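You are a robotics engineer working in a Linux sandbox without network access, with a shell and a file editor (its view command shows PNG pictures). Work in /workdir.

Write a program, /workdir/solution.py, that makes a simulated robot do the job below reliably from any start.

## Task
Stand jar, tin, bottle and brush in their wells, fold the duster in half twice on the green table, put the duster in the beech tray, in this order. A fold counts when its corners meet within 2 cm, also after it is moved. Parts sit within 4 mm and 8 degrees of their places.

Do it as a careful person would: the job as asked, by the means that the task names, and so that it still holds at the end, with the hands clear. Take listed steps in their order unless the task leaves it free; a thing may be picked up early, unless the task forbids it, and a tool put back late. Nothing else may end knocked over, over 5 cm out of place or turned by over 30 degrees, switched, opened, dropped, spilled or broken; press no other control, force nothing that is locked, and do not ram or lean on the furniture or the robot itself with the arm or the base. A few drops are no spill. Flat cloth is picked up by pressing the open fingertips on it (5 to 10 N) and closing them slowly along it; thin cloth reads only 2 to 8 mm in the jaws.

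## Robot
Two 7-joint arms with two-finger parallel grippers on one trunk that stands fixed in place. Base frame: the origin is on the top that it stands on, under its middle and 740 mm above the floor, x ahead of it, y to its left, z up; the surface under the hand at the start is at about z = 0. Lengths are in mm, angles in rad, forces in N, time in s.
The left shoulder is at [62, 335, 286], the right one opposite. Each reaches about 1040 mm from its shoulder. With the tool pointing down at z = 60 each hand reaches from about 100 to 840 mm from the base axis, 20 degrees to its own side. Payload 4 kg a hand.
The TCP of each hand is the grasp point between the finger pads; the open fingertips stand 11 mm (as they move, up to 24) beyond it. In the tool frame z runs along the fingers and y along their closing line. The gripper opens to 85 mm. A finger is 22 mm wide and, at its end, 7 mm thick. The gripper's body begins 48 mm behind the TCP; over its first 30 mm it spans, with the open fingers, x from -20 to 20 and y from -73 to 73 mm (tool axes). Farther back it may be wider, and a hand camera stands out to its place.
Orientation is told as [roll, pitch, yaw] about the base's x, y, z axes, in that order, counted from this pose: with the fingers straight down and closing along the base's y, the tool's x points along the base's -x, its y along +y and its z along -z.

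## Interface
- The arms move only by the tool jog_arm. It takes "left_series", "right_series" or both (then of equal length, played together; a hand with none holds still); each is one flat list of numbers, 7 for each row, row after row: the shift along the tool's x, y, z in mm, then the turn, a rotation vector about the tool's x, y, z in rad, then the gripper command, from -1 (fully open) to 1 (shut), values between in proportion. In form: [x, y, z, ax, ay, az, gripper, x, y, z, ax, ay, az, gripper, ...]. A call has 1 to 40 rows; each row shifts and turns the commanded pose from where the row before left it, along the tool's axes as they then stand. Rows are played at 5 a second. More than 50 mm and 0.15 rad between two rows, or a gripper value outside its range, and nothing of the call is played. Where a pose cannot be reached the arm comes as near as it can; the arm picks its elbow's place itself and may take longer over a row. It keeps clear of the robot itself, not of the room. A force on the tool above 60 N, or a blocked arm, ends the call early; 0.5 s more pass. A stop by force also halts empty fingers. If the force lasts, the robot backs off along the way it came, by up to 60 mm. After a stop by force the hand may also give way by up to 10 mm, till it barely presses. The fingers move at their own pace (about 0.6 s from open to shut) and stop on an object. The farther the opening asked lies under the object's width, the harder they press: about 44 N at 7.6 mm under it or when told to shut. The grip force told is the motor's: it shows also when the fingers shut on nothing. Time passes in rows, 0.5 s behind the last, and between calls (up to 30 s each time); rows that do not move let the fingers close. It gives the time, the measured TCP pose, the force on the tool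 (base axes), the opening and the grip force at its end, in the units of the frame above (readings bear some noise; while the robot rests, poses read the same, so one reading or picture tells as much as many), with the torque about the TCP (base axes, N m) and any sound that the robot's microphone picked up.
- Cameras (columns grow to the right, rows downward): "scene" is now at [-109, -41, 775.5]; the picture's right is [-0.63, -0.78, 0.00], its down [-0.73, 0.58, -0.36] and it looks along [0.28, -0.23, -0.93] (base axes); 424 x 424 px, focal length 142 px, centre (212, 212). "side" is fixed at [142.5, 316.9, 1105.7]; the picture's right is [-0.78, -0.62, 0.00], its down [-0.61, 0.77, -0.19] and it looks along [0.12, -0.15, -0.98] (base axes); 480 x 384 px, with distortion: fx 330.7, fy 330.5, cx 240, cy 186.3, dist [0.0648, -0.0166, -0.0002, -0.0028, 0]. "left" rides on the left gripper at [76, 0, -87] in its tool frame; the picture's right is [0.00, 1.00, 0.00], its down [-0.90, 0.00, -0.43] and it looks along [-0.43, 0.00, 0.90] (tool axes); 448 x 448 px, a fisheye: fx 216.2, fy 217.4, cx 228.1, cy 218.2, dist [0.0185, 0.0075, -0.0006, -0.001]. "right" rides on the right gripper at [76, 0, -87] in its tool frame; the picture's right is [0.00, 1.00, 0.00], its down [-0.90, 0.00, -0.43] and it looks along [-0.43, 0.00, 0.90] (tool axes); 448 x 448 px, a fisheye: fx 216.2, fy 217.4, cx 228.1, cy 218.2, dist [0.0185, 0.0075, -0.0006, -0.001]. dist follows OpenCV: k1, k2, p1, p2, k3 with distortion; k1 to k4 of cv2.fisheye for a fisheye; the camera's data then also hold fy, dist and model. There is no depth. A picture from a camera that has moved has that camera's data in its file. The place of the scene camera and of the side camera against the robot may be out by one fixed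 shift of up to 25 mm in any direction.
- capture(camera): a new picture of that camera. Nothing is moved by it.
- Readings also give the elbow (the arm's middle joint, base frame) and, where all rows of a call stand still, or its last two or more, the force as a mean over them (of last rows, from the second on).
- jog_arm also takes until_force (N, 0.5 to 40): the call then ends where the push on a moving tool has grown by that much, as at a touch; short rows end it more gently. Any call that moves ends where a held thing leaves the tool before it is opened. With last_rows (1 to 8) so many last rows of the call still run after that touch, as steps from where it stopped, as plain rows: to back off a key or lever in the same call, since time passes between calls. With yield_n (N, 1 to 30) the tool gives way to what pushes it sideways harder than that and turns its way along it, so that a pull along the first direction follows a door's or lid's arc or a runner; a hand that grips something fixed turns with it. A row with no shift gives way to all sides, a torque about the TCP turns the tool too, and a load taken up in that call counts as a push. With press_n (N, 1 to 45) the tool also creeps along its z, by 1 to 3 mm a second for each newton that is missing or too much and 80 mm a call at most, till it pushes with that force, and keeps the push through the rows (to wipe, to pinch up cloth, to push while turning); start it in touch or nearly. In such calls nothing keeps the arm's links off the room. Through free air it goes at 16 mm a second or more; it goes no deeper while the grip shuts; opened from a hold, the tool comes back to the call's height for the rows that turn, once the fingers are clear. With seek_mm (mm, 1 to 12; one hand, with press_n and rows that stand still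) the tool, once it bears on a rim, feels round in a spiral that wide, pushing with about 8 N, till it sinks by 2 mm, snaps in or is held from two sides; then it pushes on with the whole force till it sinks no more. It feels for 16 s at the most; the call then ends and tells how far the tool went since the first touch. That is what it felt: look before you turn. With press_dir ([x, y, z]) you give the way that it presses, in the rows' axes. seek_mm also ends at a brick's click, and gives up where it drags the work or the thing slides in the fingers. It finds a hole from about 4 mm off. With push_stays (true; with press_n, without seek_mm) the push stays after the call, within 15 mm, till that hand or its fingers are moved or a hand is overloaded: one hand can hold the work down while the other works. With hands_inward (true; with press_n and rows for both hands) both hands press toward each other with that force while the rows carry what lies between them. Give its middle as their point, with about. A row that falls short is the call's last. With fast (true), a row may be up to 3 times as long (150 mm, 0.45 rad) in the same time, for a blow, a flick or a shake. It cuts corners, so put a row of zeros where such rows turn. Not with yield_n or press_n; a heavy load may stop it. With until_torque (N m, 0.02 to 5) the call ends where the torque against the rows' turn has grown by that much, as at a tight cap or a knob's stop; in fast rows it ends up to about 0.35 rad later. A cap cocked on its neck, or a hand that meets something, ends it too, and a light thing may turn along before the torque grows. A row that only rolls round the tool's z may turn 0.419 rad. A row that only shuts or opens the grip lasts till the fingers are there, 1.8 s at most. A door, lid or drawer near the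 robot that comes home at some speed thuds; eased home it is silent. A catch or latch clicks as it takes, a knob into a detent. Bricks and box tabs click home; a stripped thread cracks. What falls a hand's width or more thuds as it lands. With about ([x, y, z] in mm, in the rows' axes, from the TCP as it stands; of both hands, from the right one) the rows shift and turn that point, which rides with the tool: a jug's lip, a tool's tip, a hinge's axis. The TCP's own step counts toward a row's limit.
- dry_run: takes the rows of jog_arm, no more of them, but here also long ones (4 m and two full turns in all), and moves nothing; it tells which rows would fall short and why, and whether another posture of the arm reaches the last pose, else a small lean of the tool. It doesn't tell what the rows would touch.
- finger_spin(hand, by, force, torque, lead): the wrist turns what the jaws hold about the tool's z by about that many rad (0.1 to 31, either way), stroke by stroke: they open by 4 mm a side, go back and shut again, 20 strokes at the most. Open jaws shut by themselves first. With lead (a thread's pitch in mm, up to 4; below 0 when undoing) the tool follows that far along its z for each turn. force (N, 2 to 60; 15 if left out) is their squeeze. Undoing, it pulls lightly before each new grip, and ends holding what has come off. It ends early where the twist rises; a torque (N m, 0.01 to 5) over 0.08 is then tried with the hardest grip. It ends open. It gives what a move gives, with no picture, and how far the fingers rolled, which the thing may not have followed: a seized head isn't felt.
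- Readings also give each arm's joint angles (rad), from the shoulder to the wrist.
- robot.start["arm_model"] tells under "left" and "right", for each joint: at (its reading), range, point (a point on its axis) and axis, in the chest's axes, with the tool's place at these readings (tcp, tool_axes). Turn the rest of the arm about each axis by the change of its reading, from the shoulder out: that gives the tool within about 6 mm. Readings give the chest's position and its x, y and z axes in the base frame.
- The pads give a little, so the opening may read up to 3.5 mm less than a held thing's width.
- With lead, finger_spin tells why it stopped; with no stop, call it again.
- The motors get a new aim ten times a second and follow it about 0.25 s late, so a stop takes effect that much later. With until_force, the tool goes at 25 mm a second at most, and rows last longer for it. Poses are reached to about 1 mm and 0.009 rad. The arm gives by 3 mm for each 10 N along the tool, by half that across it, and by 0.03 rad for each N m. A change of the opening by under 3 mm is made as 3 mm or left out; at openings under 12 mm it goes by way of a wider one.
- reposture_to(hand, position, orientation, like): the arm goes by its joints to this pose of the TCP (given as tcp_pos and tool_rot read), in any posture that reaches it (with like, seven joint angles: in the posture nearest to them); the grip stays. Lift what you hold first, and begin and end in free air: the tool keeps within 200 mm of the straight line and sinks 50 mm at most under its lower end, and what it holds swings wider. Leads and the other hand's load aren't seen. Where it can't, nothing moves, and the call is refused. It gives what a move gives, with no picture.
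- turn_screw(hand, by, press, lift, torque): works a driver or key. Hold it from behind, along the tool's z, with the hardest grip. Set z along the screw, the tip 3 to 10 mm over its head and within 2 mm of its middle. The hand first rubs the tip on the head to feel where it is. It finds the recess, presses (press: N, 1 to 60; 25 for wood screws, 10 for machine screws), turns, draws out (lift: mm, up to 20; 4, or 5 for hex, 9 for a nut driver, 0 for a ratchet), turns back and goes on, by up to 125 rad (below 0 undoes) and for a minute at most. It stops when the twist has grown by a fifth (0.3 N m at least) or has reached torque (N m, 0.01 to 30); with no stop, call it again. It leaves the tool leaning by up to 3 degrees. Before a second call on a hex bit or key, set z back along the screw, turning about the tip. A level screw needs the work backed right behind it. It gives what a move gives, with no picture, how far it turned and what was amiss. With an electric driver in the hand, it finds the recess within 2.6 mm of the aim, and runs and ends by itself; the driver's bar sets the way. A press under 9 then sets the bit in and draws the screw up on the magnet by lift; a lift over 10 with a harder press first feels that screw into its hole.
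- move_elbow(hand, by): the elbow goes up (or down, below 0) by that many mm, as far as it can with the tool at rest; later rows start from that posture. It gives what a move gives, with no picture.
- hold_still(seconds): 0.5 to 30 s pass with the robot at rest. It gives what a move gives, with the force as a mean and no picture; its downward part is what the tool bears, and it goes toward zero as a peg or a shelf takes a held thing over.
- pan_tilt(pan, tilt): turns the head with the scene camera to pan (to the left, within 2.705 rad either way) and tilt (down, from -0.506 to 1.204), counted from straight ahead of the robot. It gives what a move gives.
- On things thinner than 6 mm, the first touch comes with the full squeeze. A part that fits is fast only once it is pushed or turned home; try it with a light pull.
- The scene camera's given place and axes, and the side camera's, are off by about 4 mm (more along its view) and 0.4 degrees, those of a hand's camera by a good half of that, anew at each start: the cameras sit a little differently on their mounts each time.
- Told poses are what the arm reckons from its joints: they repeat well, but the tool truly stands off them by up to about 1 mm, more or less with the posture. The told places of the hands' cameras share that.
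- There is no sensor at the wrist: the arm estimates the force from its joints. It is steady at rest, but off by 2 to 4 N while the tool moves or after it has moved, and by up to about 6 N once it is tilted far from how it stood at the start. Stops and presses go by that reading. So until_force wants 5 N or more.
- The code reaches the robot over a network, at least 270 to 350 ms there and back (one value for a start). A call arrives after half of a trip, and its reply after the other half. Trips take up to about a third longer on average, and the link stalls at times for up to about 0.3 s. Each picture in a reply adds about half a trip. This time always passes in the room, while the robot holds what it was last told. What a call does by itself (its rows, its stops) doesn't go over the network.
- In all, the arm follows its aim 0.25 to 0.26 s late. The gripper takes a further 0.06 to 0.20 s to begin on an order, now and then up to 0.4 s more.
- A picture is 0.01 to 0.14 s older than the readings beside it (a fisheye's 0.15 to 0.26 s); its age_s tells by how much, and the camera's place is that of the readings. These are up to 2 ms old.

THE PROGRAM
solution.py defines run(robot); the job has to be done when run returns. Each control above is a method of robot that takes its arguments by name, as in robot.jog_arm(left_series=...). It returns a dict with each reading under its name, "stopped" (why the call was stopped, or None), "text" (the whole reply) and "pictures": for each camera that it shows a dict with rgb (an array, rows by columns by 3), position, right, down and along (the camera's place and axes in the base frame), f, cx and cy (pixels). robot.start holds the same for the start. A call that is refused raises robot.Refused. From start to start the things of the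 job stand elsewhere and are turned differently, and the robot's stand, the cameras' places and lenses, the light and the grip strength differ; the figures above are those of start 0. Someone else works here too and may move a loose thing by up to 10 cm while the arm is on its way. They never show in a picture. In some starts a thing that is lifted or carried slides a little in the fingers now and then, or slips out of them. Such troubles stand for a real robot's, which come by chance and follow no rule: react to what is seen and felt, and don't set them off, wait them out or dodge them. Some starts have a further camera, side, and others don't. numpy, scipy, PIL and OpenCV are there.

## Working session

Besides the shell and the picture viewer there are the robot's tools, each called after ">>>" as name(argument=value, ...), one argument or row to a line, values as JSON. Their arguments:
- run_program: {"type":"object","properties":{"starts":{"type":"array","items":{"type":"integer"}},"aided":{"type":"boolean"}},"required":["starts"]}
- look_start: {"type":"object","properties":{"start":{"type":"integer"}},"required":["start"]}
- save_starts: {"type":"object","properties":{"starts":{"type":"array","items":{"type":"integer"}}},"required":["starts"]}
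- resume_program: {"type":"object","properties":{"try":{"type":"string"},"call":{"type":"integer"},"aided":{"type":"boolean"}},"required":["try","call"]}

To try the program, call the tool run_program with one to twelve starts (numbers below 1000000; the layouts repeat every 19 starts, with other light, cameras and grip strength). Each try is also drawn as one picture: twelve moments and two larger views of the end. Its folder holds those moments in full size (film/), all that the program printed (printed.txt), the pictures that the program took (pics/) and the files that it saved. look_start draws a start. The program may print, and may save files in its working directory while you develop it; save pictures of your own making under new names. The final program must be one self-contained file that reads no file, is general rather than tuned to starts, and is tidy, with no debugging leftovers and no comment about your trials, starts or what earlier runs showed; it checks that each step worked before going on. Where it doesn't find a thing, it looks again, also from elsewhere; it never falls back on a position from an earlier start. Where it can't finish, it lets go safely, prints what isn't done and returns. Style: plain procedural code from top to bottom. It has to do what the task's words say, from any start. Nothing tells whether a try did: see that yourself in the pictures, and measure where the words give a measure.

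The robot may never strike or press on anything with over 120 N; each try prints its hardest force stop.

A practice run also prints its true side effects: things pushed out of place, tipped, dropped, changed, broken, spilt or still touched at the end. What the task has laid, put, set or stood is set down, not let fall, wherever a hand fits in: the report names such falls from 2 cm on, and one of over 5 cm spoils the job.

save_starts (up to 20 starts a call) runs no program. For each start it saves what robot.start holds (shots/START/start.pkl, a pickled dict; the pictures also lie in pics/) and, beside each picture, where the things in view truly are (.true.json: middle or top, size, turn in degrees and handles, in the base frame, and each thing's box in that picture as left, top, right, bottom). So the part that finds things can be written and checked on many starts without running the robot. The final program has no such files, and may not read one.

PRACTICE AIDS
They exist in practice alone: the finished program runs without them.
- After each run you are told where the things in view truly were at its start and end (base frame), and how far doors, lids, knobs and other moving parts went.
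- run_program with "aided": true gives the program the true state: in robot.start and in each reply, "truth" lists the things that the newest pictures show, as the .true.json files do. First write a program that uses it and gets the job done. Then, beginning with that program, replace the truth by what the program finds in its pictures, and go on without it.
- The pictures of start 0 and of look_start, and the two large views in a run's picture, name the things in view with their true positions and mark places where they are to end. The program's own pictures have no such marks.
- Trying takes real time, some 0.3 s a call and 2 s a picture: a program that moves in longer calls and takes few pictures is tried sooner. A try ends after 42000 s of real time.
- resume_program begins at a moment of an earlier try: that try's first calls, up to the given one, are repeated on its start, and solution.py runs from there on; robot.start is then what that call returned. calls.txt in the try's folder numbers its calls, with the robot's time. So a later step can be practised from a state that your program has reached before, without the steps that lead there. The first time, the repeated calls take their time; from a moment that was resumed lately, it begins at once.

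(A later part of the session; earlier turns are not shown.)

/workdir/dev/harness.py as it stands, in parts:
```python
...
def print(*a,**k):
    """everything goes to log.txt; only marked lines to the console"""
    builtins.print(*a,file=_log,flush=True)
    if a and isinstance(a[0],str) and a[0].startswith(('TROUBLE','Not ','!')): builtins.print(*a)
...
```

```bash
cd /workdir && cat > dev/b2.py <<'E'
import json,glob,sys,numpy as np
norm=np.linalg.norm
rows=[]
for run in ('128','129','132','134','139'):
  for d in sorted(glob.glob(f'/workdir/runs/{run}_*')):
    try: R=[json.loads(l) for l in open(d+'/rec.jsonl')]
    except: continue
    for a,b in zip(R,R[1:]):
        if a['stage']=='flat' and b['stage']==1 and a['C'] and b['C']:
            F=np.array(a['C']); H=np.array(b['C']); way=np.array(a['m']['way']); ac=np.array([-way[1],way[0],0])
            sw=b.get('swing',0); c,s=np.cos(-sw),np.sin(-sw); w0=np.array([c*way[0]-s*way[1],s*way[0]+c*way[1],0])
            lead=np.argsort(-(F@w0))[:2]; m=F.mean(0)
            for i in lead:
                j=min((k for k in range(4) if k not in lead),key=lambda k:norm(H[k]-H[i]))
                inward=-np.sign((H[j]-H.mean(0))@ac)*ac
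                D=H[i]-H[j]
                rows.append(dict(run=run,d=d[-2:],v=a['v'],vh=b['v'],dir=d,i=int(i),j=int(j),zi=F[i,2],zj=F[j,2],ri=norm((F[i]-m)[:2]),rj=norm((F[j]-m)[:2]),dw=D@way,da=D@inward,hi=H[i,2],hj=H[j,2],g=norm(D),drag=a['m'].get('drag'),sign=a['m'].get('sign'),doubt=a['m'].get('doubt'),lean=float(np.mean(np.array(b['leans'])@way)) if 'leans' in b else 0,sw=sw,Hi=H[i].tolist(),Hj=H[j].tolist(),way=way.tolist()))
json.dump(rows,open('/workdir/out/halves.json','w'))
if __name__=='__main__':
  for r in sorted(rows,key=lambda r:r['zi']):
    if r['run'] in ('132','134','139'): print(r['run'],r['d'],f"v{r['v']:03d} lead c{r['i']} z{r['zi']:2.0f} r{r['ri']:3.0f} | trail c{r['j']} z{r['zj']:2.0f} r{r['rj']:3.0f} -> dw{r['dw']:4.0f} da{r['da']:4.0f} z {r['hi']:2.0f}/{r['hj']:2.0f} g{r['g']:3.0f} drag{r['drag']:.0f} sg{r['sign']} ln{r['lean']:.2f}")
E
python3 dev/b2.py
```

```text
139 02 v043 lead c1 z-10 r218 | trail c0 z15 r199 -> dw  15 da  -0 z  1/ 7 g 16 drag150 sg1 ln-0.15
132 73 v048 lead c3 z 1 r192 | trail c2 z12 r213 -> dw  24 da  10 z 11/18 g 27 drag110 sg1 ln-0.04
132 73 v052 lead c3 z 1 r191 | trail c2 z 4 r215 -> dw  10 da  18 z  9/12 g 21 drag150 sg1 ln0.00
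132 74 v030 lead c0 z 1 r198 | trail c3 z 1 r224 -> dw   5 da  -3 z  1/ 2 g  6 drag150 sg1 ln0.00
132 74 v052 lead c3 z 1 r210 | trail c2 z 1 r220 -> dw   9 da  10 z  1/ 2 g 13 drag150 sg1 ln0.00
132 74 v052 lead c0 z 1 r222 | trail c1 z 1 r200 -> dw   8 da -14 z  3/ 5 g 16 drag150 sg1 ln0.00
132 75 v041 lead c0 z 1 r216 | trail c3 z-28 r206 -> dw   5 da  -5 z  1/ 4 g  8 drag150 sg1 ln0.00
132 75 v053 lead c0 z 1 r219 | trail c3 z-27 r202 -> dw   4 da  -7 z  1/ 3 g  9 drag150 sg1 ln0.00
132 75 v053 lead c1 z 1 r215 | trail c2 z-2 r222 -> dw   4 da   5 z  1/ 9 g 10 drag150 sg1 ln0.00
132 76 v036 lead c1 z 1 r212 | trail c0 z 6 r202 -> dw   1 da   1 z  1/ 3 g  2 drag150 sg1 ln0.00
132 76 v052 lead c0 z 1 r219 | trail c1 z18 r190 -> dw  -8 da -21 z 10/24 g 27 drag150 sg1 ln0.00
132 77 v036 lead c2 z 1 r213 | trail c1 z 3 r205 -> dw   6 da -17 z  2/ 5 g 18 drag110 sg1 ln-0.03
132 77 v036 lead c3 z 1 r197 | trail c0 z19 r212 -> dw -17 da  12 z  9/ 8 g 21 drag110 sg1 ln-0.03
132 77 v058 lead c2 z 1 r222 | trail c3 z 1 r185 -> dw   5 da -36 z  2/ 3 g 37 drag150 sg1 ln0.00
132 78 v059 lead c1 z 1 r197 | trail c0 z 1 r217 -> dw   7 da   4 z  1/ 1 g  8 drag150 sg1 ln0.00
132 78 v059 lead c2 z 1 r219 | trail c3 z 3 r159 -> dw  -5 da -28 z  1/30 g 41 drag150 sg1 ln0.00
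132 78 v066 lead c0 z 1 r215 | trail c1 z 5 r217 -> dw   3 da  -5 z  1/ 5 g  7 drag150 sg-1 ln0.00
132 79 v037 lead c1 z 1 r204 | trail c0 z 7 r217 -> dw  13 da  -2 z  5/ 3 g 14 drag150 sg1 ln0.00
132 79 v041 lead c2 z 1 r225 | trail c1 z 1 r185 -> dw   3 da -26 z  4/ 2 g 26 drag150 sg1 ln-0.10
132 79 v046 lead c1 z 1 r213 | trail c0 z 1 r220 -> dw   2 da   4 z  3/ 5 g  5 drag150 sg1 ln0.00
132 79 v046 lead c2 z 1 r220 | trail c3 z 1 r193 -> dw   1 da -20 z  5/ 6 g 20 drag150 sg1 ln0.00
132 80 v056 lead c2 z 1 r222 | trail c3 z 1 r209 -> dw -15 da  -3 z  2/ 5 g 16 drag150 sg1 ln-0.10
132 80 v056 lead c1 z 1 r215 | trail c0 z 9 r219 -> dw   5 da  -3 z  2/10 g 10 drag150 sg1 ln-0.10
132 80 v068 lead c2 z 1 r217 | trail c3 z 3 r218 -> dw  -4 da  -5 z  3/ 8 g  8 drag150 sg-1 ln-0.20
132 80 v068 lead c1 z 1 r207 | trail c0 z 5 r225 -> dw   1 da   3 z  1/ 9 g  9 drag150 sg-1 ln-0.20
132 81 v036 lead c3 z 1 r190 | trail c0 z-7 r222 -> dw  16 da  15 z  9/ 9 g 22 drag150 sg1 ln0.00
132 82 v063 lead c3 z 1 r192 | trail c0 z 1 r218 -> dw  16 da  13 z 14/14 g 20 drag150 sg1 ln0.00
132 84 v030 lead c2 z 1 r212 | trail c3 z 1 r148 -> dw   2 da -10 z  3/ 3 g 10 drag150 sg1 ln0.00
132 84 v050 lead c0 z 1 r216 | trail c1 z 1 r173 -> dw   5 da -36 z  2/ 1 g 36 drag150 sg1 ln-0.20
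132 84 v057 lead c3 z 1 r194 | trail c0 z 5 r216 -> dw  21 da  25 z  7/20 g 35 drag150 sg1 ln0.00
132 85 v043 lead c0 z 1 r218 | trail c3 z 8 r210 -> dw  -0 da  -7 z  6/17 g 13 drag150 sg-1 ln0.00
132 85 v043 lead c1 z 1 r197 | trail c2 z 1 r212 -> dw   4 da   2 z  1/ 3 g  5 drag150 sg-1 ln0.00
134 83 v063 lead c2 z 1 r219 | trail c1 z 1 r210 -> dw  -2 da -11 z  4/ 4 g 11 drag150 sg1 ln-0.14
134 83 v067 lead c1 z 1 r206 | trail c2 z 1 r224 -> dw  -7 da  19 z  2/ 1 g 21 drag150 sg-1 ln-0.15
134 87 v040 lead c0 z 1 r216 | trail c3 z 5 r214 -> dw   1 da  -2 z  1/ 8 g  7 drag150 sg1 ln-0.12
134 88 v040 lead c2 z 1 r222 | trail c1 z 1 r217 -> dw   3 da  -7 z  1/ 3 g  7 drag150 sg-1 ln-0.13
134 89 v034 lead c0 z 1 r218 | trail c3 z 9 r217 -> dw  -1 da   3 z  1/12 g 12 drag150 sg-1 ln-0.20
134 89 v034 lead c1 z 1 r213 | trail c2 z20 r206 -> dw  28 da -11 z  2/ 8 g 31 drag150 sg-1 ln-0.20
134 89 v046 lead c2 z 1 r221 | trail c1 z 1 r215 -> dw  22 da -16 z  1/ 1 g 27 drag150 sg-1 ln-0.23
134 89 v046 lead c3 z 1 r209 | trail c0 z10 r217 -> dw  -0 da   6 z  1/11 g 12 drag150 sg-1 ln-0.23
134 89 v051 lead c2 z 1 r218 | trail c3 z 2 r214 -> dw   1 da  -7 z  3/ 5 g  7 drag150 sg1 ln-0.15
134 89 v051 lead c1 z 1 r209 | trail c0 z33 r202 -> dw   2 da   0 z  1/11 g 10 drag150 sg1 ln-0.15
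134 91 v058 lead c3 z 1 r215 | trail c2 z 1 r218 -> dw   3 da   3 z  2/ 3 g  4 drag150 sg1 ln-0.01
134 91 v058 lead c0 z 1 r221 | trail c1 z 1 r217 -> dw   5 da  -7 z  1/ 2 g  8 drag150 sg1 ln-0.01
134 92 v068 lead c2 z 1 r217 | trail c1 z 1 r207 -> dw   2 da  -5 z  1/ 1 g  6 drag110 sg-1 ln0.00
134 92 v068 lead c3 z 1 r195 | trail c0 z 6 r219 -> dw  19 da  18 z  7/13 g 27 drag110 sg-1 ln0.00
134 93 v041 lead c2 z 1 r221 | trail c3 z 1 r210 -> dw   4 da  -5 z  3/ 3 g  6 drag150 sg1 ln0.00
134 93 v041 lead c1 z 1 r214 | trail c0 z 1 r216 -> dw   9 da   0 z  8/ 8 g  9 drag150 sg1 ln0.00
134 93 v073 lead c1 z 1 r205 | trail c2 z 1 r217 -> dw   6 da   2 z  4/ 5 g  6 drag150 sg1 ln-0.14
134 94 v047 lead c3 z 1 r216 | trail c2 z 1 r222 -> dw  16 da   8 z  1/ 1 g 18 drag150 sg1 ln-0.10
134 94 v047 lead c0 z 1 r218 | trail c1 z 2 r206 -> dw  19 da -14 z  1/ 6 g 24 drag150 sg1 ln-0.10
134 94 v060 lead c0 z 1 r217 | trail c3 z 1 r211 -> dw   1 da  -8 z  1/ 2 g  9 drag150 sg1 ln0.00
134 95 v036 lead c2 z 1 r216 | trail c3 z 1 r191 -> dw  -6 da -12 z  1/ 3 g 14 drag150 sg1 ln0.00
134 95 v061 lead c1 z 1 r206 | trail c0 z 2 r223 -> dw  14 da  13 z  7/13 g 20 drag150 sg1 ln-0.05
139 00 v066 lead c1 z 1 r216 | trail c0 z 6 r222 -> dw   9 da   2 z  8/11 g  9 drag150 sg1 ln-0.10
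139 00 v097 lead c1 z 1 r211 | trail c2 z 6 r212 -> dw   5 da   6 z 10/12 g  8 drag150 sg1 ln-0.01
139 04 v051 lead c3 z 1 r176 | trail c2 z 2 r217 -> dw  14 da  14 z 10/12 g 20 drag150 sg-1 ln0.00
139 04 v084 lead c2 z 1 r214 | trail c1 z 1 r206 -> dw   9 da -11 z  8/ 1 g 16 drag150 sg-1 ln0.00
139 04 v084 lead c3 z 1 r191 | trail c0 z 5 r216 -> dw  20 da  20 z  3/ 6 g 28 drag150 sg-1 ln0.00
139 05 v035 lead c2 z 1 r226 | trail c1 z25 r202 -> dw   0 da -23 z  5/25 g 30 drag150 sg1 ln0.00
139 05 v045 lead c2 z 1 r215 | trail c1 z 7 r213 -> dw  -4 da  -9 z  5/ 8 g 10 drag150 sg1 ln-0.20
139 05 v103 lead c2 z 1 r219 | trail c3 z 2 r205 -> dw   6 da  -5 z  7/ 7 g  8 drag150 sg1 ln-0.10
139 08 v042 lead c0 z 1 r216 | trail c3 z 9 r213 -> dw   6 da  -6 z  1/ 4 g  9 drag150 sg-1 ln-0.15
139 08 v042 lead c1 z 1 r203 | trail c2 z 1 r222 -> dw   4 da  10 z  6/ 7 g 11 drag150 sg-1 ln-0.15
139 08 v062 lead c1 z 1 r209 | trail c2 z 1 r217 -> dw  -4 da   6 z  5/ 4 g  7 drag150 sg-1 ln-0.15
139 08 v062 lead c0 z 1 r208 | trail c3 z11 r211 -> dw  -2 da -15 z  8/16 g 17 drag150 sg-1 ln-0.15
139 09 v044 lead c0 z 1 r219 | trail c3 z19 r199 -> dw  -9 da -25 z  6/20 g 30 drag150 sg-1 ln-0.15
139 09 v044 lead c1 z 1 r198 | trail c2 z-3 r218 -> dw   1 da   2 z  1/ 7 g  6 drag150 sg-1 ln-0.15
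139 09 v091 lead c3 z 1 r189 | trail c0 z-3 r214 -> dw  29 da  30 z  4/ 1 g 42 drag150 sg-1 ln-0.15
139 10 v035 lead c1 z 1 r200 | trail c0 z-4 r216 -> dw  16 da  11 z  1/ 1 g 19 drag150 sg1 ln0.00
139 10 v070 lead c2 z 1 r209 | trail c1 z 1 r210 -> dw   6 da  -8 z  3/ 2 g 10 drag150 sg1 ln-0.01
139 10 v101 lead c2 z 1 r218 | trail c3 z 1 r199 -> dw   6 da -31 z  1/ 2 g 32 drag150 sg1 ln-0.05
139 12 v036 lead c3 z 1 r213 | trail c0 z 2 r213 -> dw  16 da  13 z 13/13 g 21 drag150 sg1 ln0.00
139 12 v058 lead c3 z 1 r206 | trail c2 z10 r218 -> dw  23 da  21 z  8/ 7 g 31 drag150 sg1 ln-0.02
139 12 v068 lead c1 z 1 r214 | trail c0 z10 r216 -> dw  14 da  -0 z  1/10 g 17 drag150 sg1 ln-0.02
139 12 v108 lead c1 z 1 r215 | trail c2 z 1 r213 -> dw   8 da  -2 z  1/ 1 g  9 drag150 sg1 ln-0.02
139 14 v041 lead c2 z 1 r217 | trail c3 z 1 r198 -> dw  11 da -11 z  2/ 1 g 15 drag150 sg1 ln-0.10
139 14 v054 lead c1 z 1 r209 | trail c2 z 5 r210 -> dw   4 da   5 z  1/ 5 g  7 drag150 sg1 ln-0.05
139 14 v091 lead c1 z 1 r210 | trail c2 z 1 r222 -> dw   8 da   3 z  3/ 4 g  9 drag150 sg1 ln-0.10
139 16 v046 lead c1 z 1 r205 | trail c0 z 1 r222 -> dw   0 da   5 z  1/ 3 g  5 drag150 sg1 ln0.00
139 17 v038 lead c0 z 1 r218 | trail c3 z 5 r216 -> dw   3 da  -4 z  6/ 5 g  5 drag150 sg1 ln0.00
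139 17 v038 lead c1 z 1 r214 | trail c2 z11 r218 -> dw   4 da  -0 z  2/13 g 12 drag150 sg1 ln0.00
139 17 v124 lead c1 z 1 r214 | trail c2 z-9 r207 -> dw  17 da  21 z  5/ 1 g 28 drag150 sg1 ln0.00
132 75 v036 lead c0 z 2 r220 | trail c1 z 3 r208 -> dw  21 da -14 z  1/ 3 g 25 drag150 sg1 ln-0.07
132 75 v041 lead c1 z 2 r214 | trail c2 z 9 r204 -> dw   3 da  -1 z  1/13 g 13 drag150 sg1 ln0.00
132 82 v040 lead c0 z 2 r220 | trail c3 z 1 r209 -> dw   5 da  -5 z  2/ 6 g  8 drag150 sg1 ln0.00
134 88 v040 lead c3 z 2 r205 | trail c0 z 4 r216 -> dw   8 da   1 z  5/ 9 g  9 drag150 sg-1 ln-0.13
134 92 v042 lead c1 z 2 r205 | trail c2 z 1 r210 -> dw   9 da   4 z  1/ 2 g  9 drag110 sg1 ln-0.25
139 04 v051 lead c0 z 2 r214 | trail c1 z 8 r206 -> dw   2 da  -2 z  4/10 g  7 drag150 sg-1 ln0.00
139 10 v070 lead c3 z 2 r214 | trail c0 z 1 r214 -> dw   9 da   0 z  1/ 3 g  9 drag150 sg1 ln-0.01
139 10 v101 lead c1 z 2 r202 | trail c0 z 1 r212 -> dw  -3 da   9 z  1/ 2 g 10 drag150 sg1 ln-0.05
139 12 v108 lead c0 z 2 r218 | trail c3 z 5 r214 -> dw   6 da  -9 z  1/12 g 15 drag150 sg1 ln-0.02
139 14 v041 lead c1 z 2 r214 | trail c0 z27 r198 -> dw   6 da  -4 z  1/22 g 22 drag150 sg1 ln-0.10
139 16 v046 lead c2 z 2 r219 | trail c3 z 1 r197 -> dw -15 da -31 z  1/ 3 g 34 drag150 sg1 ln0.00
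139 99 v080 lead c3 z 2 r179 | trail c2 z 7 r206 -> dw   9 da   0 z  4/ 5 g 10 drag150 sg-1 ln-0.23
132 73 v048 lead c0 z 3 r216 | trail c1 z11 r201 -> dw   6 da  -9 z  7/12 g 12 drag110 sg1 ln-0.04
132 75 v036 lead c3 z 3 r219 | trail c2 z13 r208 -> dw  10 da   2 z  1/13 g 16 drag150 sg1 ln-0.07
132 77 v062 lead c3 z 3 r214 | trail c2 z 1 r219 -> dw  12 da  -2 z  1/ 2 g 12 drag150 sg1 ln0.00
132 78 v062 lead c1 z 3 r215 | trail c0 z 1 r213 -> dw   6 da   2 z  1/ 2 g  6 drag150 sg1 ln0.00
132 79 v037 lead c2 z 3 r215 | trail c3 z 1 r160 -> dw -16 da -31 z  4/ 3 g 35 drag150 sg1 ln0.00
132 79 v041 lead c3 z 3 r191 | trail c0 z 1 r213 -> dw  26 da  15 z 10/10 g 29 drag150 sg1 ln-0.10
132 81 v036 lead c2 z 3 r217 | trail c1 z 1 r177 -> dw   4 da  -8 z  1/ 3 g  9 drag150 sg1 ln0.00
134 88 v050 lead c2 z 3 r220 | trail c1 z 3 r214 -> dw   3 da  -5 z  2/ 1 g  6 drag150 sg1 ln-0.00
134 92 v042 lead c0 z 3 r217 | trail c3 z 1 r190 -> dw  -1 da -25 z  4/ 7 g 25 drag110 sg1 ln-0.25
139 10 v035 lead c2 z 3 r220 | trail c3 z 1 r170 -> dw  11 da -11 z  1/ 1 g 16 drag150 sg1 ln0.00
139 17 v065 lead c3 z 3 r214 | trail c0 z 1 r215 -> dw -15 da   3 z  1/ 1 g 15 drag150 sg1 ln0.00
139 17 v072 lead c0 z 3 r214 | trail c3 z 1 r213 -> dw   7 da  -5 z  4/ 3 g  8 drag150 sg1 ln-0.11
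132 73 v052 lead c0 z 4 r217 | trail c1 z 5 r208 -> dw  -1 da  -8 z  2/10 g 12 drag150 sg1 ln0.00
132 84 v030 lead c1 z 4 r189 | trail c0 z 1 r169 -> dw  -0 da   1 z  1/14 g 13 drag150 sg1 ln0.00
132 84 v057 lead c2 z 4 r213 | trail c1 z14 r190 -> dw -15 da -16 z  5/18 g 26 drag150 sg1 ln0.00
139 02 v081 lead c1 z 4 r212 | trail c0 z 3 r219 -> dw  19 da  -3 z  1/ 3 g 19 drag150 sg-1 ln-0.25
139 02 v081 lead c2 z 4 r201 | trail c3 z-1 r208 -> dw   1 da   1 z  1/ 2 g  2 drag150 sg-1 ln-0.25
139 05 v045 lead c3 z 4 r212 | trail c0 z35 r193 -> dw  10 da  -1 z  1/ 2 g 10 drag150 sg1 ln-0.20
139 05 v081 lead c0 z 4 r212 | trail c3 z12 r206 -> dw -11 da  -7 z  4/14 g 17 drag150 sg1 ln0.00
139 12 v036 lead c2 z 4 r219 | trail c1 z 1 r207 -> dw   8 da  -7 z  1/ 3 g 11 drag150 sg1 ln0.00
139 16 v073 lead c2 z 4 r219 | trail c1 z 5 r205 -> dw   5 da  -9 z  1/12 g 15 drag150 sg1 ln0.00
132 78 v062 lead c2 z 5 r222 | trail c3 z 1 r206 -> dw   7 da -10 z  1/ 6 g 13 drag150 sg1 ln0.00
132 78 v066 lead c3 z 5 r209 | trail c2 z 4 r221 -> dw  -0 da   6 z  1/ 5 g  8 drag150 sg-1 ln0.00
132 81 v043 lead c1 z 5 r213 | trail c2 z-2 r218 -> dw   4 da   3 z  1/ 2 g  5 drag150 sg1 ln0.00
139 00 v120 lead c2 z 5 r217 | trail c1 z 1 r198 -> dw  12 da -11 z  7/ 1 g 18 drag150 sg1 ln-0.01
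139 99 v061 lead c2 z 5 r219 | trail c1 z 1 r208 -> dw   7 da  -9 z  1/ 1 g 12 drag150 sg-1 ln-0.23
139 99 v080 lead c0 z 5 r225 | trail c1 z13 r200 -> dw  -5 da  -4 z  1/17 g 17 drag150 sg-1 ln-0.23
132 74 v030 lead c1 z 6 r211 | trail c2 z 1 r146 -> dw   3 da   2 z  1/ 3 g  4 drag150 sg1 ln0.00
134 83 v067 lead c0 z 6 r217 | trail c3 z 9 r207 -> dw   1 da -24 z  1/11 g 26 drag150 sg-1 ln-0.15
134 96 v039 lead c3 z 6 r213 | trail c2 z 5 r217 -> dw   3 da   6 z  1/ 8 g 10 drag150 sg1 ln0.00
139 05 v035 lead c3 z 6 r208 | trail c0 z 1 r217 -> dw   7 da   6 z  1/ 3 g  9 drag150 sg1 ln0.00
139 09 v091 lead c2 z 6 r202 | trail c1 z 4 r204 -> dw   5 da  -4 z  9/ 8 g  6 drag150 sg-1 ln-0.15
139 17 v099 lead c2 z 6 r215 | trail c3 z 1 r207 -> dw   7 da -10 z  1/ 5 g 13 drag150 sg1 ln0.00
132 76 v036 lead c2 z 7 r214 | trail c3 z 0 r222 -> dw   2 da  -4 z  1/ 9 g  9 drag150 sg1 ln0.00
134 88 v074 lead c2 z 7 r220 | trail c1 z14 r203 -> dw  -6 da -18 z  2/19 g 26 drag150 sg1 ln-0.13
134 95 v061 lead c2 z 8 r216 | trail c3 z14 r187 -> dw -37 da -22 z  1/20 g 47 drag150 sg1 ln-0.05
139 00 v097 lead c0 z 8 r220 | trail c3 z12 r206 -> dw  -2 da -17 z  1/21 g 26 drag150 sg1 ln-0.01
139 12 v058 lead c0 z 8 r224 | trail c1 z 4 r208 -> dw  14 da -12 z  1/ 6 g 19 drag150 sg1 ln-0.02
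139 14 v091 lead c0 z 8 r212 | trail c3 z19 r197 -> dw -13 da -16 z  4/18 g 24 drag150 sg1 ln-0.10
134 93 v073 lead c0 z 9 r218 | trail c3 z 1 r193 -> dw   0 da -16 z  2/ 3 g 16 drag150 sg1 ln-0.14
134 95 v036 lead c1 z 9 r209 | trail c0 z 1 r218 -> dw   7 da   6 z  1/ 2 g  9 drag150 sg1 ln0.00
139 12 v068 lead c2 z 9 r213 | trail c3 z 5 r207 -> dw   2 da -15 z  1/14 g 20 drag150 sg1 ln-0.02
132 76 v052 lead c3 z10 r207 | trail c2 z 1 r211 -> dw   7 da   4 z  1/ 4 g  9 drag150 sg1 ln0.00
132 77 v050 lead c1 z10 r211 | trail c2 z 1 r223 -> dw  22 da  20 z  1/ 1 g 29 drag150 sg1 ln0.00
132 77 v054 lead c0 z10 r218 | trail c3 z 1 r196 -> dw   1 da -10 z  2/ 4 g 10 drag150 sg1 ln-0.03
132 77 v062 lead c0 z10 r213 | trail c1 z11 r195 -> dw -23 da -25 z  4/16 g 36 drag150 sg1 ln0.00
132 82 v040 lead c1 z10 r212 | trail c2 z13 r214 -> dw  10 da   7 z  1/15 g 18 drag150 sg1 ln0.00
134 83 v063 lead c3 z10 r212 | trail c0 z 1 r220 -> dw   5 da   6 z  1/ 8 g 10 drag150 sg1 ln-0.14
134 88 v050 lead c3 z10 r211 | trail c0 z 5 r214 -> dw   6 da   1 z  1/ 4 g  7 drag150 sg1 ln-0.00
134 96 v039 lead c0 z10 r218 | trail c1 z 3 r219 -> dw   2 da  -6 z  1/ 5 g  7 drag150 sg1 ln0.00
139 00 v066 lead c2 z10 r214 | trail c3 z 8 r206 -> dw  -7 da  -5 z  1/12 g 14 drag150 sg1 ln-0.10
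134 94 v060 lead c1 z11 r213 | trail c2 z 1 r217 -> dw   6 da   0 z  1/ 1 g  6 drag150 sg1 ln0.00
139 17 v072 lead c1 z11 r216 | trail c2 z13 r216 -> dw   1 da   1 z  1/18 g 17 drag150 sg1 ln-0.11
139 17 v099 lead c1 z11 r205 | trail c0 z 1 r218 -> dw  -1 da   8 z  1/ 2 g  9 drag150 sg1 ln0.00
132 77 v054 lead c1 z12 r202 | trail c2 z-4 r217 -> dw  23 da  20 z  1/ 1 g 31 drag150 sg1 ln-0.03
132 82 v063 lead c2 z12 r217 | trail c1 z 1 r187 -> dw   4 da  -8 z  1/ 1 g  9 drag150 sg1 ln0.00
134 88 v074 lead c3 z12 r207 | trail c0 z 7 r217 -> dw  10 da   3 z  1/ 6 g 11 drag150 sg1 ln-0.13
134 96 v093 lead c3 z12 r216 | trail c2 z 6 r220 -> dw  10 da   4 z  1/ 9 g 13 drag110 sg1 ln0.00
132 77 v058 lead c1 z13 r197 | trail c0 z12 r212 -> dw  24 da  21 z  1/10 g 33 drag150 sg1 ln0.00
132 81 v043 lead c0 z13 r217 | trail c3 z-12 r204 -> dw  -7 da -12 z  1/14 g 19 drag150 sg1 ln0.00
134 86 v049 lead c0 z13 r206 | trail c3 z 1 r202 -> dw  10 da -16 z  1/ 2 g 19 drag150 sg1 ln0.00
134 87 v040 lead c1 z13 r208 | trail c2 z 4 r223 -> dw   8 da  12 z  4/ 6 g 14 drag150 sg1 ln-0.12
139 00 v120 lead c3 z13 r207 | trail c0 z 9 r216 -> dw  19 da  21 z  1/ 8 g 29 drag150 sg1 ln-0.01
139 17 v124 lead c0 z13 r216 | trail c3 z 1 r202 -> dw  20 da -15 z  1/ 7 g 26 drag150 sg1 ln0.00
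139 99 v061 lead c3 z14 r207 | trail c0 z 1 r215 -> dw   2 da  -2 z  1/ 1 g  3 drag150 sg-1 ln-0.23
134 96 v093 lead c0 z15 r217 | trail c1 z 1 r214 -> dw   9 da  -5 z  1/ 4 g 11 drag110 sg1 ln0.00
139 02 v043 lead c2 z15 r213 | trail c3 z 6 r208 -> dw   3 da  -9 z  1/ 9 g 13 drag150 sg1 ln-0.15
132 77 v050 lead c0 z16 r210 | trail c3 z 5 r195 -> dw   0 da  -8 z  5/ 6 g  8 drag150 sg1 ln0.00
139 17 v065 lead c2 z16 r206 | trail c1 z 2 r215 -> dw -20 da -10 z  1/ 6 g 22 drag150 sg1 ln0.00
139 16 v073 lead c3 z17 r200 | trail c0 z 1 r218 -> dw   7 da   6 z  1/ 2 g  9 drag150 sg1 ln0.00
139 05 v103 lead c1 z18 r211 | trail c0 z 1 r217 -> dw  19 da  10 z  1/ 1 g 21 drag150 sg1 ln-0.10
139 05 v081 lead c1 z20 r210 | trail c2 z 1 r218 -> dw   4 da   2 z  1/ 1 g  4 drag150 sg1 ln0.00
132 84 v050 lead c3 z21 r188 | trail c2 z 1 r219 -> dw  25 da  30 z  1/ 1 g 39 drag150 sg1 ln-0.20
134 86 v049 lead c1 z22 r195 | trail c2 z10 r204 -> dw -12 da   7 z  1/12 g 18 drag150 sg1 ln0.00
139 14 v054 lead c0 z25 r208 | trail c3 z 1 r186 -> dw   5 da -29 z  5/ 2 g 30 drag150 sg1 ln-0.05
```

```bash
cd /workdir && grep -n -i "smooth\|stroke\|def square\|def pat\|def iron" src_*/*.py dev/x*.py | cut -c1-170 | head -40; sed -n 1,70p dev/x50.py | cut -c1-230
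```

```text
dev/x42.py:2:def record(stage,sight,m,smoothed=False):
dev/x44.py:23:    for back,w0,w1,stroke in V.get('pats',()):
dev/x44.py:26:        if w1!=w0 or stroke: jog({hand:[P(z+V.get('ease',1),w0+(w1-w0)*k/4,stroke*k/4) for k in range(5)]},{hand:[w0+(w1-w0)*k/4 for k in range(5)]})
dev/x44.py:27:        jog({hand:[P(z+h,w1,stroke) for h in (4,15,60,110)]}); diag(f'pat {back} z{z:.0f} F{F}',way,look=True)
dev/x45.py:8:def touch(hand,point,f,L,w,stroke=np.zeros(3),ease=1.):
dev/x45.py:9:    P=lambda z,x=0:tip_pose(at_height(point+stroke*x,z+TRAY_FLOOR),tool_axes(f,L),w)
dev/x45.py:11:    jog({hand:([P(z+ease,k/4) for k in range(5)] if norm(stroke) else [])+[P(z+h,1) for h in (4,15,60,110)]})
dev/x45.py:66:def record(stage,sight,m,smoothed=False):
dev/x50.py:15:def square(s,out,bite,ratio):
dev/x50.py:38:def record(stage,sight,m,smoothed=False):
dev/x51.py:24:def square(s,out,bites=(20,16,12)):
import random
RNG=random.Random()
class Redo(BaseException): pass
def rel_c(way,origin):
    C=true_corners()
    return None if C is None else np.c_[(C-origin)@way,(C-origin)@across(way),C[:,2]].round().astype(int).tolist()
def g3(C): C=np.array(C); return round(max(norm(a-b) for a in C for b in C))
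def state(tag,D,s,out):
    q=quarter_of(s); C=true_corners(); m=at_height(C.mean(0))
    E=dict(tag=tag,v=arm['robot'].k,area=round(s['area'],3),C=rel_c(out,m),q=plain(q),t=arm['readings']['time_s'],call=arm['robot'].n); D['states'].append(E)
    reach=s['outline']@out; tip=s['outline'][reach>reach.max()-6].mean(0)
    try: look_at(tip-out*20+UP*(5+ground(tip)),135); E['close']=arm['robot'].k
    except Trouble: pass
    OUT.append(f'{tag}{g3(E["C"])}'); return g3(E['C'])
def square(s,out,bite,ratio):
    reach,aside=s['outline']@out,s['outline']@across(out); tip=aside[reach>reach.max()-bite]
    point=out*(reach.max()-bite+11)+across(out)*(tip.min()+tip.max())/2; W=min(np.ptp(tip)+14,84.)
    opts=[]
    for hand,spin in itertools.product(HANDS,(0,np.pi)):
        P=pinching(hand,point,angle_of(out)+spin); opts.append((solo_cost(hand,P)+footing_cost(P,W)+3*norm(lean_of(P[1]))**2,hand,P))
    c,hand,P=min(opts,key=lambda o:o[0])
    if c>2: return None
    approach({hand:over(P,90,W)},W); move(hand,over(P,25,W)); jog({hand:[over(P,-4,W)]},pressing=True,until_force=20)
    w=2*bite*ratio; os_=[*np.arange(W,w,-4.),w,w,w]
    jog({hand:[over(P,-4,o) for o in os_]},{hand:os_},pressing=True); F=arm['readings'][hand+'_contact_force'][2]; got=opening_of(hand)
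    jog({hand:[over(P,h,W) for h in (2,4,4,12,40,100)]},{hand:[W]*6})
    return dict(W=round(W),F=F,got=got,lean=round(float(norm(lean_of(P[1]))),2))
_psf=plan_second_fold
def plan_second_fold(half):
    o,c=RNG.choice(((40.,17.5),(56.,24.),(32.,11.))); SECOND_FOLD['opening']=o; arm['again']=[]
    half=dict(half,hem=half['hem']+half['inward']*(c-17.5),fold=half['fold']+half['inward']*(o-40)/2*0.9)
    C=true_corners(); plan=_psf(half)
    arm['fold2']=dict(o=o,C=rel_c(half['inward'],half['hem']),err=float(half['error']),cost=float(plan['cost']),drag=plan.get('drag'),call=arm['robot'].n)
    return plan
_lt=look_at_tray
def look_at_tray(): pass
_record=record
def record(stage,sight,m,smoothed=False):
    _record(stage,sight,m)
    if stage!=2: return
    OUT.pop()
    global TOW_HEIGHT,TOW_LENGTH
    D=dict(f=arm.get('fold2'),again=arm.get('again'),lifted=arm.get('lifted'),states=[],way=arm['plan']['way'].tolist())
    try:
        if m is None or 'fold' in m: OUT.append('x'+str(max(gaps()))); D['C']=true_corners().tolist(); D['v']=arm['robot'].k; return
        out=-m['closed']; g=state('q',D,sight,out)
        if g>70: raise Redo
        if g>16 or RNG.random()<.4:
            for n in range(2):
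                V=dict(bite=RNG.choice((20,28)),ratio=RNG.choice((.8,.5,.2))); V['r']=square(sight,out,V['bite'],V['ratio'])
                if V['r'] is None: break
                sight=look_at_duster(240.,6.); g=state('s',D,sight,out); D['states'][-1]['V']=V
                if g<17 or g>60: break
        if g<36:
            TOW_HEIGHT,TOW_LENGTH=RNG.choice(((85.,145.),(120.,110.))); STOWING[:2,1]=TOW_HEIGHT,(72 if TOW_HEIGHT<100 else 85)
            _lt(); stow(sight,m); p=arm['plan']; D['tow']=dict(h=TOW_HEIGHT,cost=float(p['cost']),lifted=arm['lifted'],n=len(p['path'][0]))
            sight=look_at_duster(240.,6.); state('t',D,sight,-p['way']); D['tray']=plain(dict(m=scene['solids']['tray'][0][0],way=p['way']))
        raise Redo
    finally: open('stow.jsonl','a').write(json.dumps(D,default=float)+'\n')
_fs=fold_and_stow
def fold_and_stow():
    while True:
        try: _fs()
        except Redo: pass
CAP=1300
_run=run
def run(robot):
    if robot.start['time_s']<5: return _run(robot)
    spy=resume(robot,'062_start11',6); spy.quiet=True; arm['plan']=dict(way=UP); RNG.seed(3)
    s=look_at_duster(240.,6.)
```

```bash
cd /workdir && cat src/c_motion.py; sed -n 1,120p src/d_vision.py
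```

```text
# ---------------------------------------------------------------- motion

def note(reply):
    """Keep the readings of a reply."""
    arm["readings"] = reply
    for hand in HANDS:
        axes = Rotation.from_euler("xyz", reply[hand + "_tool_rot"]).as_matrix() @ TOOL_DOWN
        arm[hand, "pose"] = np.array(reply[hand + "_tcp_pos"], float), axes
    return reply


def command(name, **arguments):
    """Use one of the robot's controls."""
    try:
        return note(getattr(arm["robot"], name)(**arguments))
    except arm["robot"].Refused as refusal:
        raise Trouble(f"{name} was refused ({refusal})") from refusal


def pose_of(hand):
    return arm[hand, "pose"]


def aim_of(hand):
    """The pose from which the next row counts: it differs from the true one while the hand presses."""
    return arm.get((hand, "aim"), pose_of(hand))


def opening_of(hand):
    return arm["readings"][hand + "_opening"]


def shifted(pose, shift):
    return pose[0] + shift, pose[1]


def rows_along(paths, openings, step):
    """Cut the hands' paths into rows of equal number."""
    rows = {hand: [] for hand in paths}
    now = {hand: aim_of(hand) + (arm[hand, "opening"],) for hand in paths}
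    for index in range(len(next(iter(paths.values())))):
        goal = {hand: tuple(paths[hand][index]) + (openings[hand][index],) for hand in paths}
        turns = {hand: turn_between(now[hand][1], goal[hand][1]) for hand in paths}
        count = max(max(1, math.ceil(norm(goal[hand][0] - now[hand][0]) / step), math.ceil(norm(turns[hand]) / 0.14))
                    for hand in paths)
        for hand in paths:
            for part in range(count):
                axes = now[hand][1] @ turn(turns[hand] * part / count)
                opening = now[hand][2] + (goal[hand][2] - now[hand][2]) * (part + 1) / count
                rows[hand].append([*((goal[hand][0] - now[hand][0]) / count @ axes), *(turns[hand] / count),
                                   np.clip(1 - opening / 42.5, -1, 1)])
        now = goal
    return rows


def jog(paths, openings=None, step=45.0, pressing=False, **options):
    """Take the hands through their lists of poses together. Tells whether they got to the end."""
    if openings is None:
        openings = {hand: [arm[hand, "opening"]] * len(paths[hand]) for hand in paths}
    rows = rows_along(paths, openings, step)
    arrived = True
    for first in range(0, len(next(iter(rows.values()))), 40):
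        series = {hand + "_series": [float(v) for row in rows[hand][first:first + 40] for v in row] for hand in rows}
        reply = command("jog_arm", **series, **options)
        for hand in rows:
            arm[hand, "opening"] = 42.5 * (1 - series[hand + "_series"][-1])
            arm.pop((hand, "aim"), None)
        if reply["stopped"] or "out of reach" in reply["text"]:
            arrived = False
            break
    if arrived and pressing:
        for hand in paths:
            arm[hand, "aim"] = tuple(paths[hand][-1])
    return arrived


def move(hand, *poses, opening=None, **options):
    """Take one hand through these poses in straight lines."""
    opening = arm[hand, "opening"] if opening is None else opening
    arm[hand, "opening"] = opening
    return jog({hand: poses}, **options)


def set_opening(hand, opening, rows=1):
    """Open or shut a hand where it stands."""
    return move(hand, *[aim_of(hand)] * rows, opening=opening)


def to_polar(hand, pose):
    """A pose as seen from the arm's foot: bearing, radius, height, lean outward and sideways, spin."""
    offset = at_height(pose[0] - SHOULDER[hand])
    bearing, lean = angle_of(offset), lean_of(pose[1])
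    return np.array([bearing, norm(offset), pose[0][2], lean @ heading(bearing), lean @ across(heading(bearing)),
                     wrap(facing_of(pose[1]) - bearing)])


def from_polar(hand, polar):
    bearing, radius, height, outward, sideways, spin = np.moveaxis(np.asarray(polar, float), -1, 0)
    way = heading(bearing)
    lean = way * outward[..., None] + across(way) * sideways[..., None]
    return at_height(SHOULDER[hand] + way * radius[..., None], height), tool_axes(bearing + spin, lean)


def polar_ends(hand, goal):
    """The present pose and the goal in polar terms, with the spins counted as the wrist joint counts them."""
    start, end = to_polar(hand, aim_of(hand)), to_polar(hand, goal)
    present = -SIDE[hand] * arm["readings"][hand + "_joint angles"][6]
    start[5] = present + wrap(start[5] - present)
    wrist_bearing = angle_of(elbow_and_wrist(hand, goal)[1] - SHOULDER[hand])
    wanted = wrap(facing_of(goal[1]) - wrist_bearing)
    end[5] = wanted + wrap(end[5] - wanted)
    return start, end


def polar_path(hand, stations):
    """Poses along curves round the arm's foot through these polar stations."""
    polars = []
    for a, b in zip(stations, stations[1:]):
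        positions, axes = from_polar(hand, np.linspace(a, b, 11))
        length = max(norm(np.diff(positions, axis=0)).max() / 44,
                     max(norm(turn_between(p, q)) for p, q in zip(axes, axes[1:])) / 0.135)
        polars += list(np.linspace(a, b, 1 + max(1, math.ceil(10 * length)))[1:])
    return from_polar(hand, np.array(polars))


def way_to(hand, goal, opening, lowest):
    """Poses along a low way to the goal that keeps the hand clear of everything, and what it holds over the table."""
    start, end = polar_ends(hand, goal)
    hull = np.concatenate([hand_hull(arm[hand, "opening"] if opening is None else opening), arm[hand, "load"]])
    holding_something = len(arm[hand, "load"]) > 0 or arm[hand, "opening"] < 1
    ways = []
    for floor in (lowest, lowest + 25, lowest + 50, lowest + 80, lowest + 120):
        first, last = (np.r_[s[:2], max(s[2], floor), s[3:]] for s in (start, end))
        for radius, rise in ((None, 0), (300, 0), (400, 0), (520, 0), (300, 120), (400, 120), (520, 120)):
            between = [first + (last - first) * s for s in (0.2, 0.8) if radius]
            stations = [first, *(np.r_[s[0], radius, s[2] + rise, s[3:]] for s in between), last]
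            path = polar_path(hand, [first] + stations)
            points = in_base(path, hull)
            cost = np.max(strain(hand, path) + tight(room_gap(hand, path), 15, 60)
                          + tight(arm_gap(hand, path, pose_of(OTHER[hand])), 25, 80)
                          + 3 * tight(np.minimum(things_gap(points), points[..., 2].min(-1)), 5, 16)
                          + holding_something * np.minimum(tight(-box_distance(path[0], scene["table"]), 0, 60), 1))
            ways.append((max(cost, 0.4) + 0.2 * bool(radius) + floor / 1000, stations))
            if cost < 0.4:
                break
    stations = min(ways, key=lambda way: way[0])[1]
    return zip(*polar_path(hand, [start] + [s for s in stations if norm(s - start) > 0 and norm(s - end) > 0] + [end]))


def travel(hand, goal, opening=None, lowest=150.0, step=45.0):
    """Swing a hand to a pose. If a joint is at its end, sort the joints out and go on."""
    for attempt in range(3):
        if attempt or wrist_is_flipped(hand):
            sort_joints(hand)
        if move(hand, *way_to(hand, goal, opening, lowest), opening=opening, step=step):
            raise_elbow(hand, 130)
            return
        if arm["readings"]["stopped"]:
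            break
    arm[hand, "missed"].append(goal)
    raise Trouble(f"the {hand} hand did not get there: {arm['readings']['stopped'] or 'out of reach'}")


def wrist_is_flipped(hand):
    twist, bend = arm["readings"][hand + "_joint angles"][4:6]
    return abs(twist) > 2.1 and bend < -0.3


def sort_joints(hand):
    """Bring the arm back to its usual posture, at a high pose with the wrist nearly straight, where that takes little room."""
    present = to_polar(hand, pose_of(hand))
    polars = np.array([[present[0] + swing, radius, 300, -lean, 0, np.clip(present[5], -1, 1)]
                       for swing in (0, -0.4, 0.4, -0.8, 0.8) for radius in range(380, 601, 20) for lean in np.arange(0.3, 1.2, 0.05)])
    poses = from_polar(hand, polars)
    costs = (strain(hand, poses) + tight(room_gap(hand, poses), 60, 150) + 4 * np.abs(joint_angles(hand, poses)[:, 5] - 0.25)
             + tight(arm_gap(hand, poses, pose_of(OTHER[hand])), 60, 150) + 0.2 * np.abs(polars[:, 0] - present[0]))
    pose = from_polar(hand, polars[np.argmin(costs)])
    move(hand, *way_to(hand, pose, None, 250.0))
    print("sort", hand, arm["readings"][hand + "_joint angles"])  # DEBUG
    reposture(hand, pose)
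    print("sorted", hand, arm["readings"][hand + "_joint angles"])  # DEBUG


def raise_elbow(hand, slack):
    """Bring the elbow back up if it has swung aside by more than `slack`."""
    stray = elbow_and_wrist(hand, pose_of(hand))[0] - arm["readings"][hand + "_elbow"]
    if norm(stray) > slack and stray[2] > 6:
        command("move_elbow", hand=hand, by=float(stray[2]))


def reposture(hand, goal):
    """Go to a pose in free air by the joints, ending with the elbow up."""
    angles = Rotation.from_matrix(goal[1] @ TOOL_DOWN).as_euler("xyz")
    command("reposture_to", hand=hand, position=goal[0].tolist(), orientation=angles.tolist(), like=joint_angles(hand, goal).tolist())
    arm.pop((hand, "aim"), None)


def choose_parks():
    """Give each arm a high pose on its own side that is out of the other's way."""
    scene["park"] = {}
    for hand in HANDS:
        bearings = SIDE[hand] * np.arange(1.6, -0.1, -0.1)
        poses = from_polar(hand, [[bearing, 300, 330, 0, 0, 0] for bearing in bearings])
        gaps = room_gap(hand, poses)
        best = int(np.argmax(gaps >= min(100, gaps.max())))
        scene["park"][hand] = poses[0][best], poses[1][best]


def park(hand):
    if norm(pose_of(hand)[0] - scene["park"][hand][0]) > 20:
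        travel(hand, scene["park"][hand])
        raise_elbow(hand, 70)


def go(hand, goal, **options):
    """Travel to a pose with the other arm parked."""
    park(OTHER[hand])
    travel(hand, goal, **options)


# ---------------------------------------------------------------- cameras

# The felt's red, green and blue against its green, as logarithms.
FELT_COLOUR = np.array([-0.245, 0.0, -0.175])


def project(view, points):
    """The pixels (column, row) of points of the base frame."""
    x, y, z = np.moveaxis((np.asarray(points, float) - view["position"]) @ view["axes"], -1, 0)
    if view.get("model") == "fisheye":
        radius = np.hypot(x, y) + 1e-9
        angle = np.arctan2(radius, z)
        scale = angle * np.polyval([*view["dist"][::-1], 1], np.minimum(angle, 1.5) ** 2) / radius
    else:
        scale = 1 / np.maximum(z, 1e-3)
    return np.stack([view["f"] * x * scale + view["cx"], view.get("fy", view["f"]) * y * scale + view["cy"]], -1)


def sample(image, pixels):
    """The image's values at these pixels; 0 outside it."""
    flat = np.clip(pixels, -9, 9999).reshape(-1, 2).astype(np.float32)
    padded = np.zeros(((len(flat) // 1024 + 1) * 1024, 2), np.float32)
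    padded[:len(flat)] = flat
    values = cv2.remap(image, padded.reshape(-1, 1024, 2), None, cv2.INTER_LINEAR)
    return values.reshape(len(padded), *image.shape[2:])[:len(flat)].reshape(pixels.shape[:-1] + image.shape[2:])


def make_view(picture, camera):
    """A picture with its camera's data, and a mask of the part that the robot does not hide."""
    view = dict(picture, camera=camera, position=np.array(picture["position"], float),
                axes=Rotation.from_matrix(np.stack([picture[k] for k in ("right", "down", "along")], 1)).as_matrix(),
                rgb=np.asarray(picture["rgb"])[..., :3].astype(np.float32))
    rows, columns = view["rgb"].shape[:2]
    free = np.zeros((rows, columns), np.uint8)
    free[2:-2, 2:-2] = 1
    if camera in HANDS:
        row, column = np.mgrid[:rows, :columns]
        free[np.hypot(row - view["cy"], column - view["cx"]) > 1.1 * view["f"]] = 0
        low, aside = (row - view["cy"]) / view["f"], np.abs(column - view["cx"]) / view["f"]
        between_fingers = (aside < opening_of(camera) / 270 - 0.02) & (low < 0.5)
        free[(low > 0.07 + 0.6 * np.maximum(aside - 0.55, 0)) & ~between_fingers] = 0
        view["tool"] = pose_of(camera)[1]
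        view["position"] += view["tool"] @ scene.get((camera, "mount"), np.zeros(3))
    balls = [(ball[:3], ball[3]) for ball in MAST if camera in HANDS]
    for hand in HANDS:
        balls += list(zip(*arm_balls(hand, pose_of(hand))))[:9 if hand == camera else None]
    for middle, radius in balls:
        way = middle - view["position"]
        if way @ view["axes"][:, 2] > 1.5 * radius:
            rim = circle_edges(middle, unit(way), 1.15 * radius)[:, 0]
            cv2.fillConvexPoly(free, np.clip(project(view, rim), -3000, 3000).astype(np.int32), 0)
    view["free"] = free.astype(np.float32)
    raw = view["rgb"]
    if "table" in scene:
        balance_colours(view)
    view.update(colours_of(view["rgb"]))
    # Where blue cloth is overexposed, only its red tells it from white.
    lack_of_red = np.minimum(*(rgb[..., 2] - rgb[..., 0] for rgb in (raw, view["rgb"])))
    view["blue"] = np.maximum(view["blue"], above(raw[..., 2], 240, 5) * above(lack_of_red, 20, 10)).astype(np.float32)
    return view


def balance_colours(view):
    """Take the camera's colour cast out of a view, going by the felt."""
    points = grid(scene["table"][0], 750, 10).reshape(-1, 3)
    points = points[(box_distance(points, scene["table"]) < -50) & (unit(points - view["position"])[:, 2] < -0.6)]
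    pixels = project(view, points)
    logs = np.log(sample(view["rgb"], pixels[sample(view["free"], pixels) > 0.9]) + 6)
    casts = logs - logs[:, 1:2] - FELT_COLOUR
    casts = casts[norm(casts) < 0.25]
    if len(casts) > 400:
        scene[view["camera"], "cast"] = np.median(casts, 0)
    view["rgb"] = np.maximum((view["rgb"] + 6) * np.exp(-scene.get((view["camera"], "cast"), 0.0)) - 6, 0).astype(np.float32)


def capture(camera):
    return make_view(arm["robot"].capture(camera=camera)["pictures"][camera], camera)


def above(value, limit, softness):
    """A soft step from 0 to 1 where the value passes the limit."""
    return 0.5 + 0.5 * np.tanh((value - limit) / softness)


def colours_of(rgb):
    """For each colour that matters here, how surely (0 to 1) each pixel shows it."""
    red, light, blue = np.moveaxis(np.log(rgb + 6), -1, 0)
    red, blue = red - light, blue - light
    plain = above(red, -0.09, 0.04) * above(-red, -0.2, 0.06) * above(blue, -0.33, 0.08) * above(-blue, -0.1, 0.05)
    return {"felt": above(-red, 0.14, 0.07) * above(-blue, -0.05, 0.06) * above(blue - red, -0.1, 0.1),
            "wood": above(red, 0.04, 0.07) * above(red - blue, 0.25, 0.1),
            "blue": above(blue, 0.1, 0.06) * above(blue - red, 0.25, 0.1),
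            "red": above(red, 0.5, 0.15) * above(red + blue, 0.4, 0.15),
            "yellow": above(-blue - 1.6 * red, 0.22, 0.1) * above(red, -0.06, 0.04) * above(light, 4.3, 0.2),
            "amber": above(red, 0.3, 0.1) * above(-red - blue, -0.45, 0.15) * above(-light, -4.9, 0.2),
            "pale": plain * above(light, 4.65, 0.15),
            "black": plain * above(-light, -4.7, 0.15),
            "dark": above(-light, -4.45, 0.2)}


def look_at(target, distance, hands=HANDS, slant=0.0, side=None, spin=None):
    """Take a picture with a hand's camera this far from the target.

    As nearly as the arm can, it looks down at this slant, from this side, with the hand spun this far.
    """
    facings, leans, sides = (a.ravel() for a in np.meshgrid(np.arange(20) * np.pi / 10, [0.0, 0.1, 0.2, 0.35, 0.55, 0.75],
                                                            np.arange(12) * np.pi / 6))
    best = None
    for hand in hands:
        bearing = angle_of(target - SHOULDER[hand])
        axes = tool_axes(bearing + facings, leans[:, None] * heading(bearing + sides))
        poses = target - axes[..., 2] * distance - axes @ CAMERA_AT, axes
        points, spins = in_base(poses, np.concatenate([hand_hull(85), arm[hand, "load"]])), wrap(facings)
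        costs = (3 * pose_cost(hand, poses) + np.abs(leans - slant)
                 + tight(np.minimum(things_gap(points), points[..., 2].min(-1)), 15, 30)
                 + 0.03 * np.abs(spins - to_polar(hand, pose_of(hand))[5]) + norm(poses[0] - pose_of(hand)[0]) / 5000
                 + (0.1 * spins ** 2 if spin is None else 0.5 * np.abs(spins - spin))
                 + (0 if side is None else 0.2 * np.abs(wrap(bearing + sides - side))))
```

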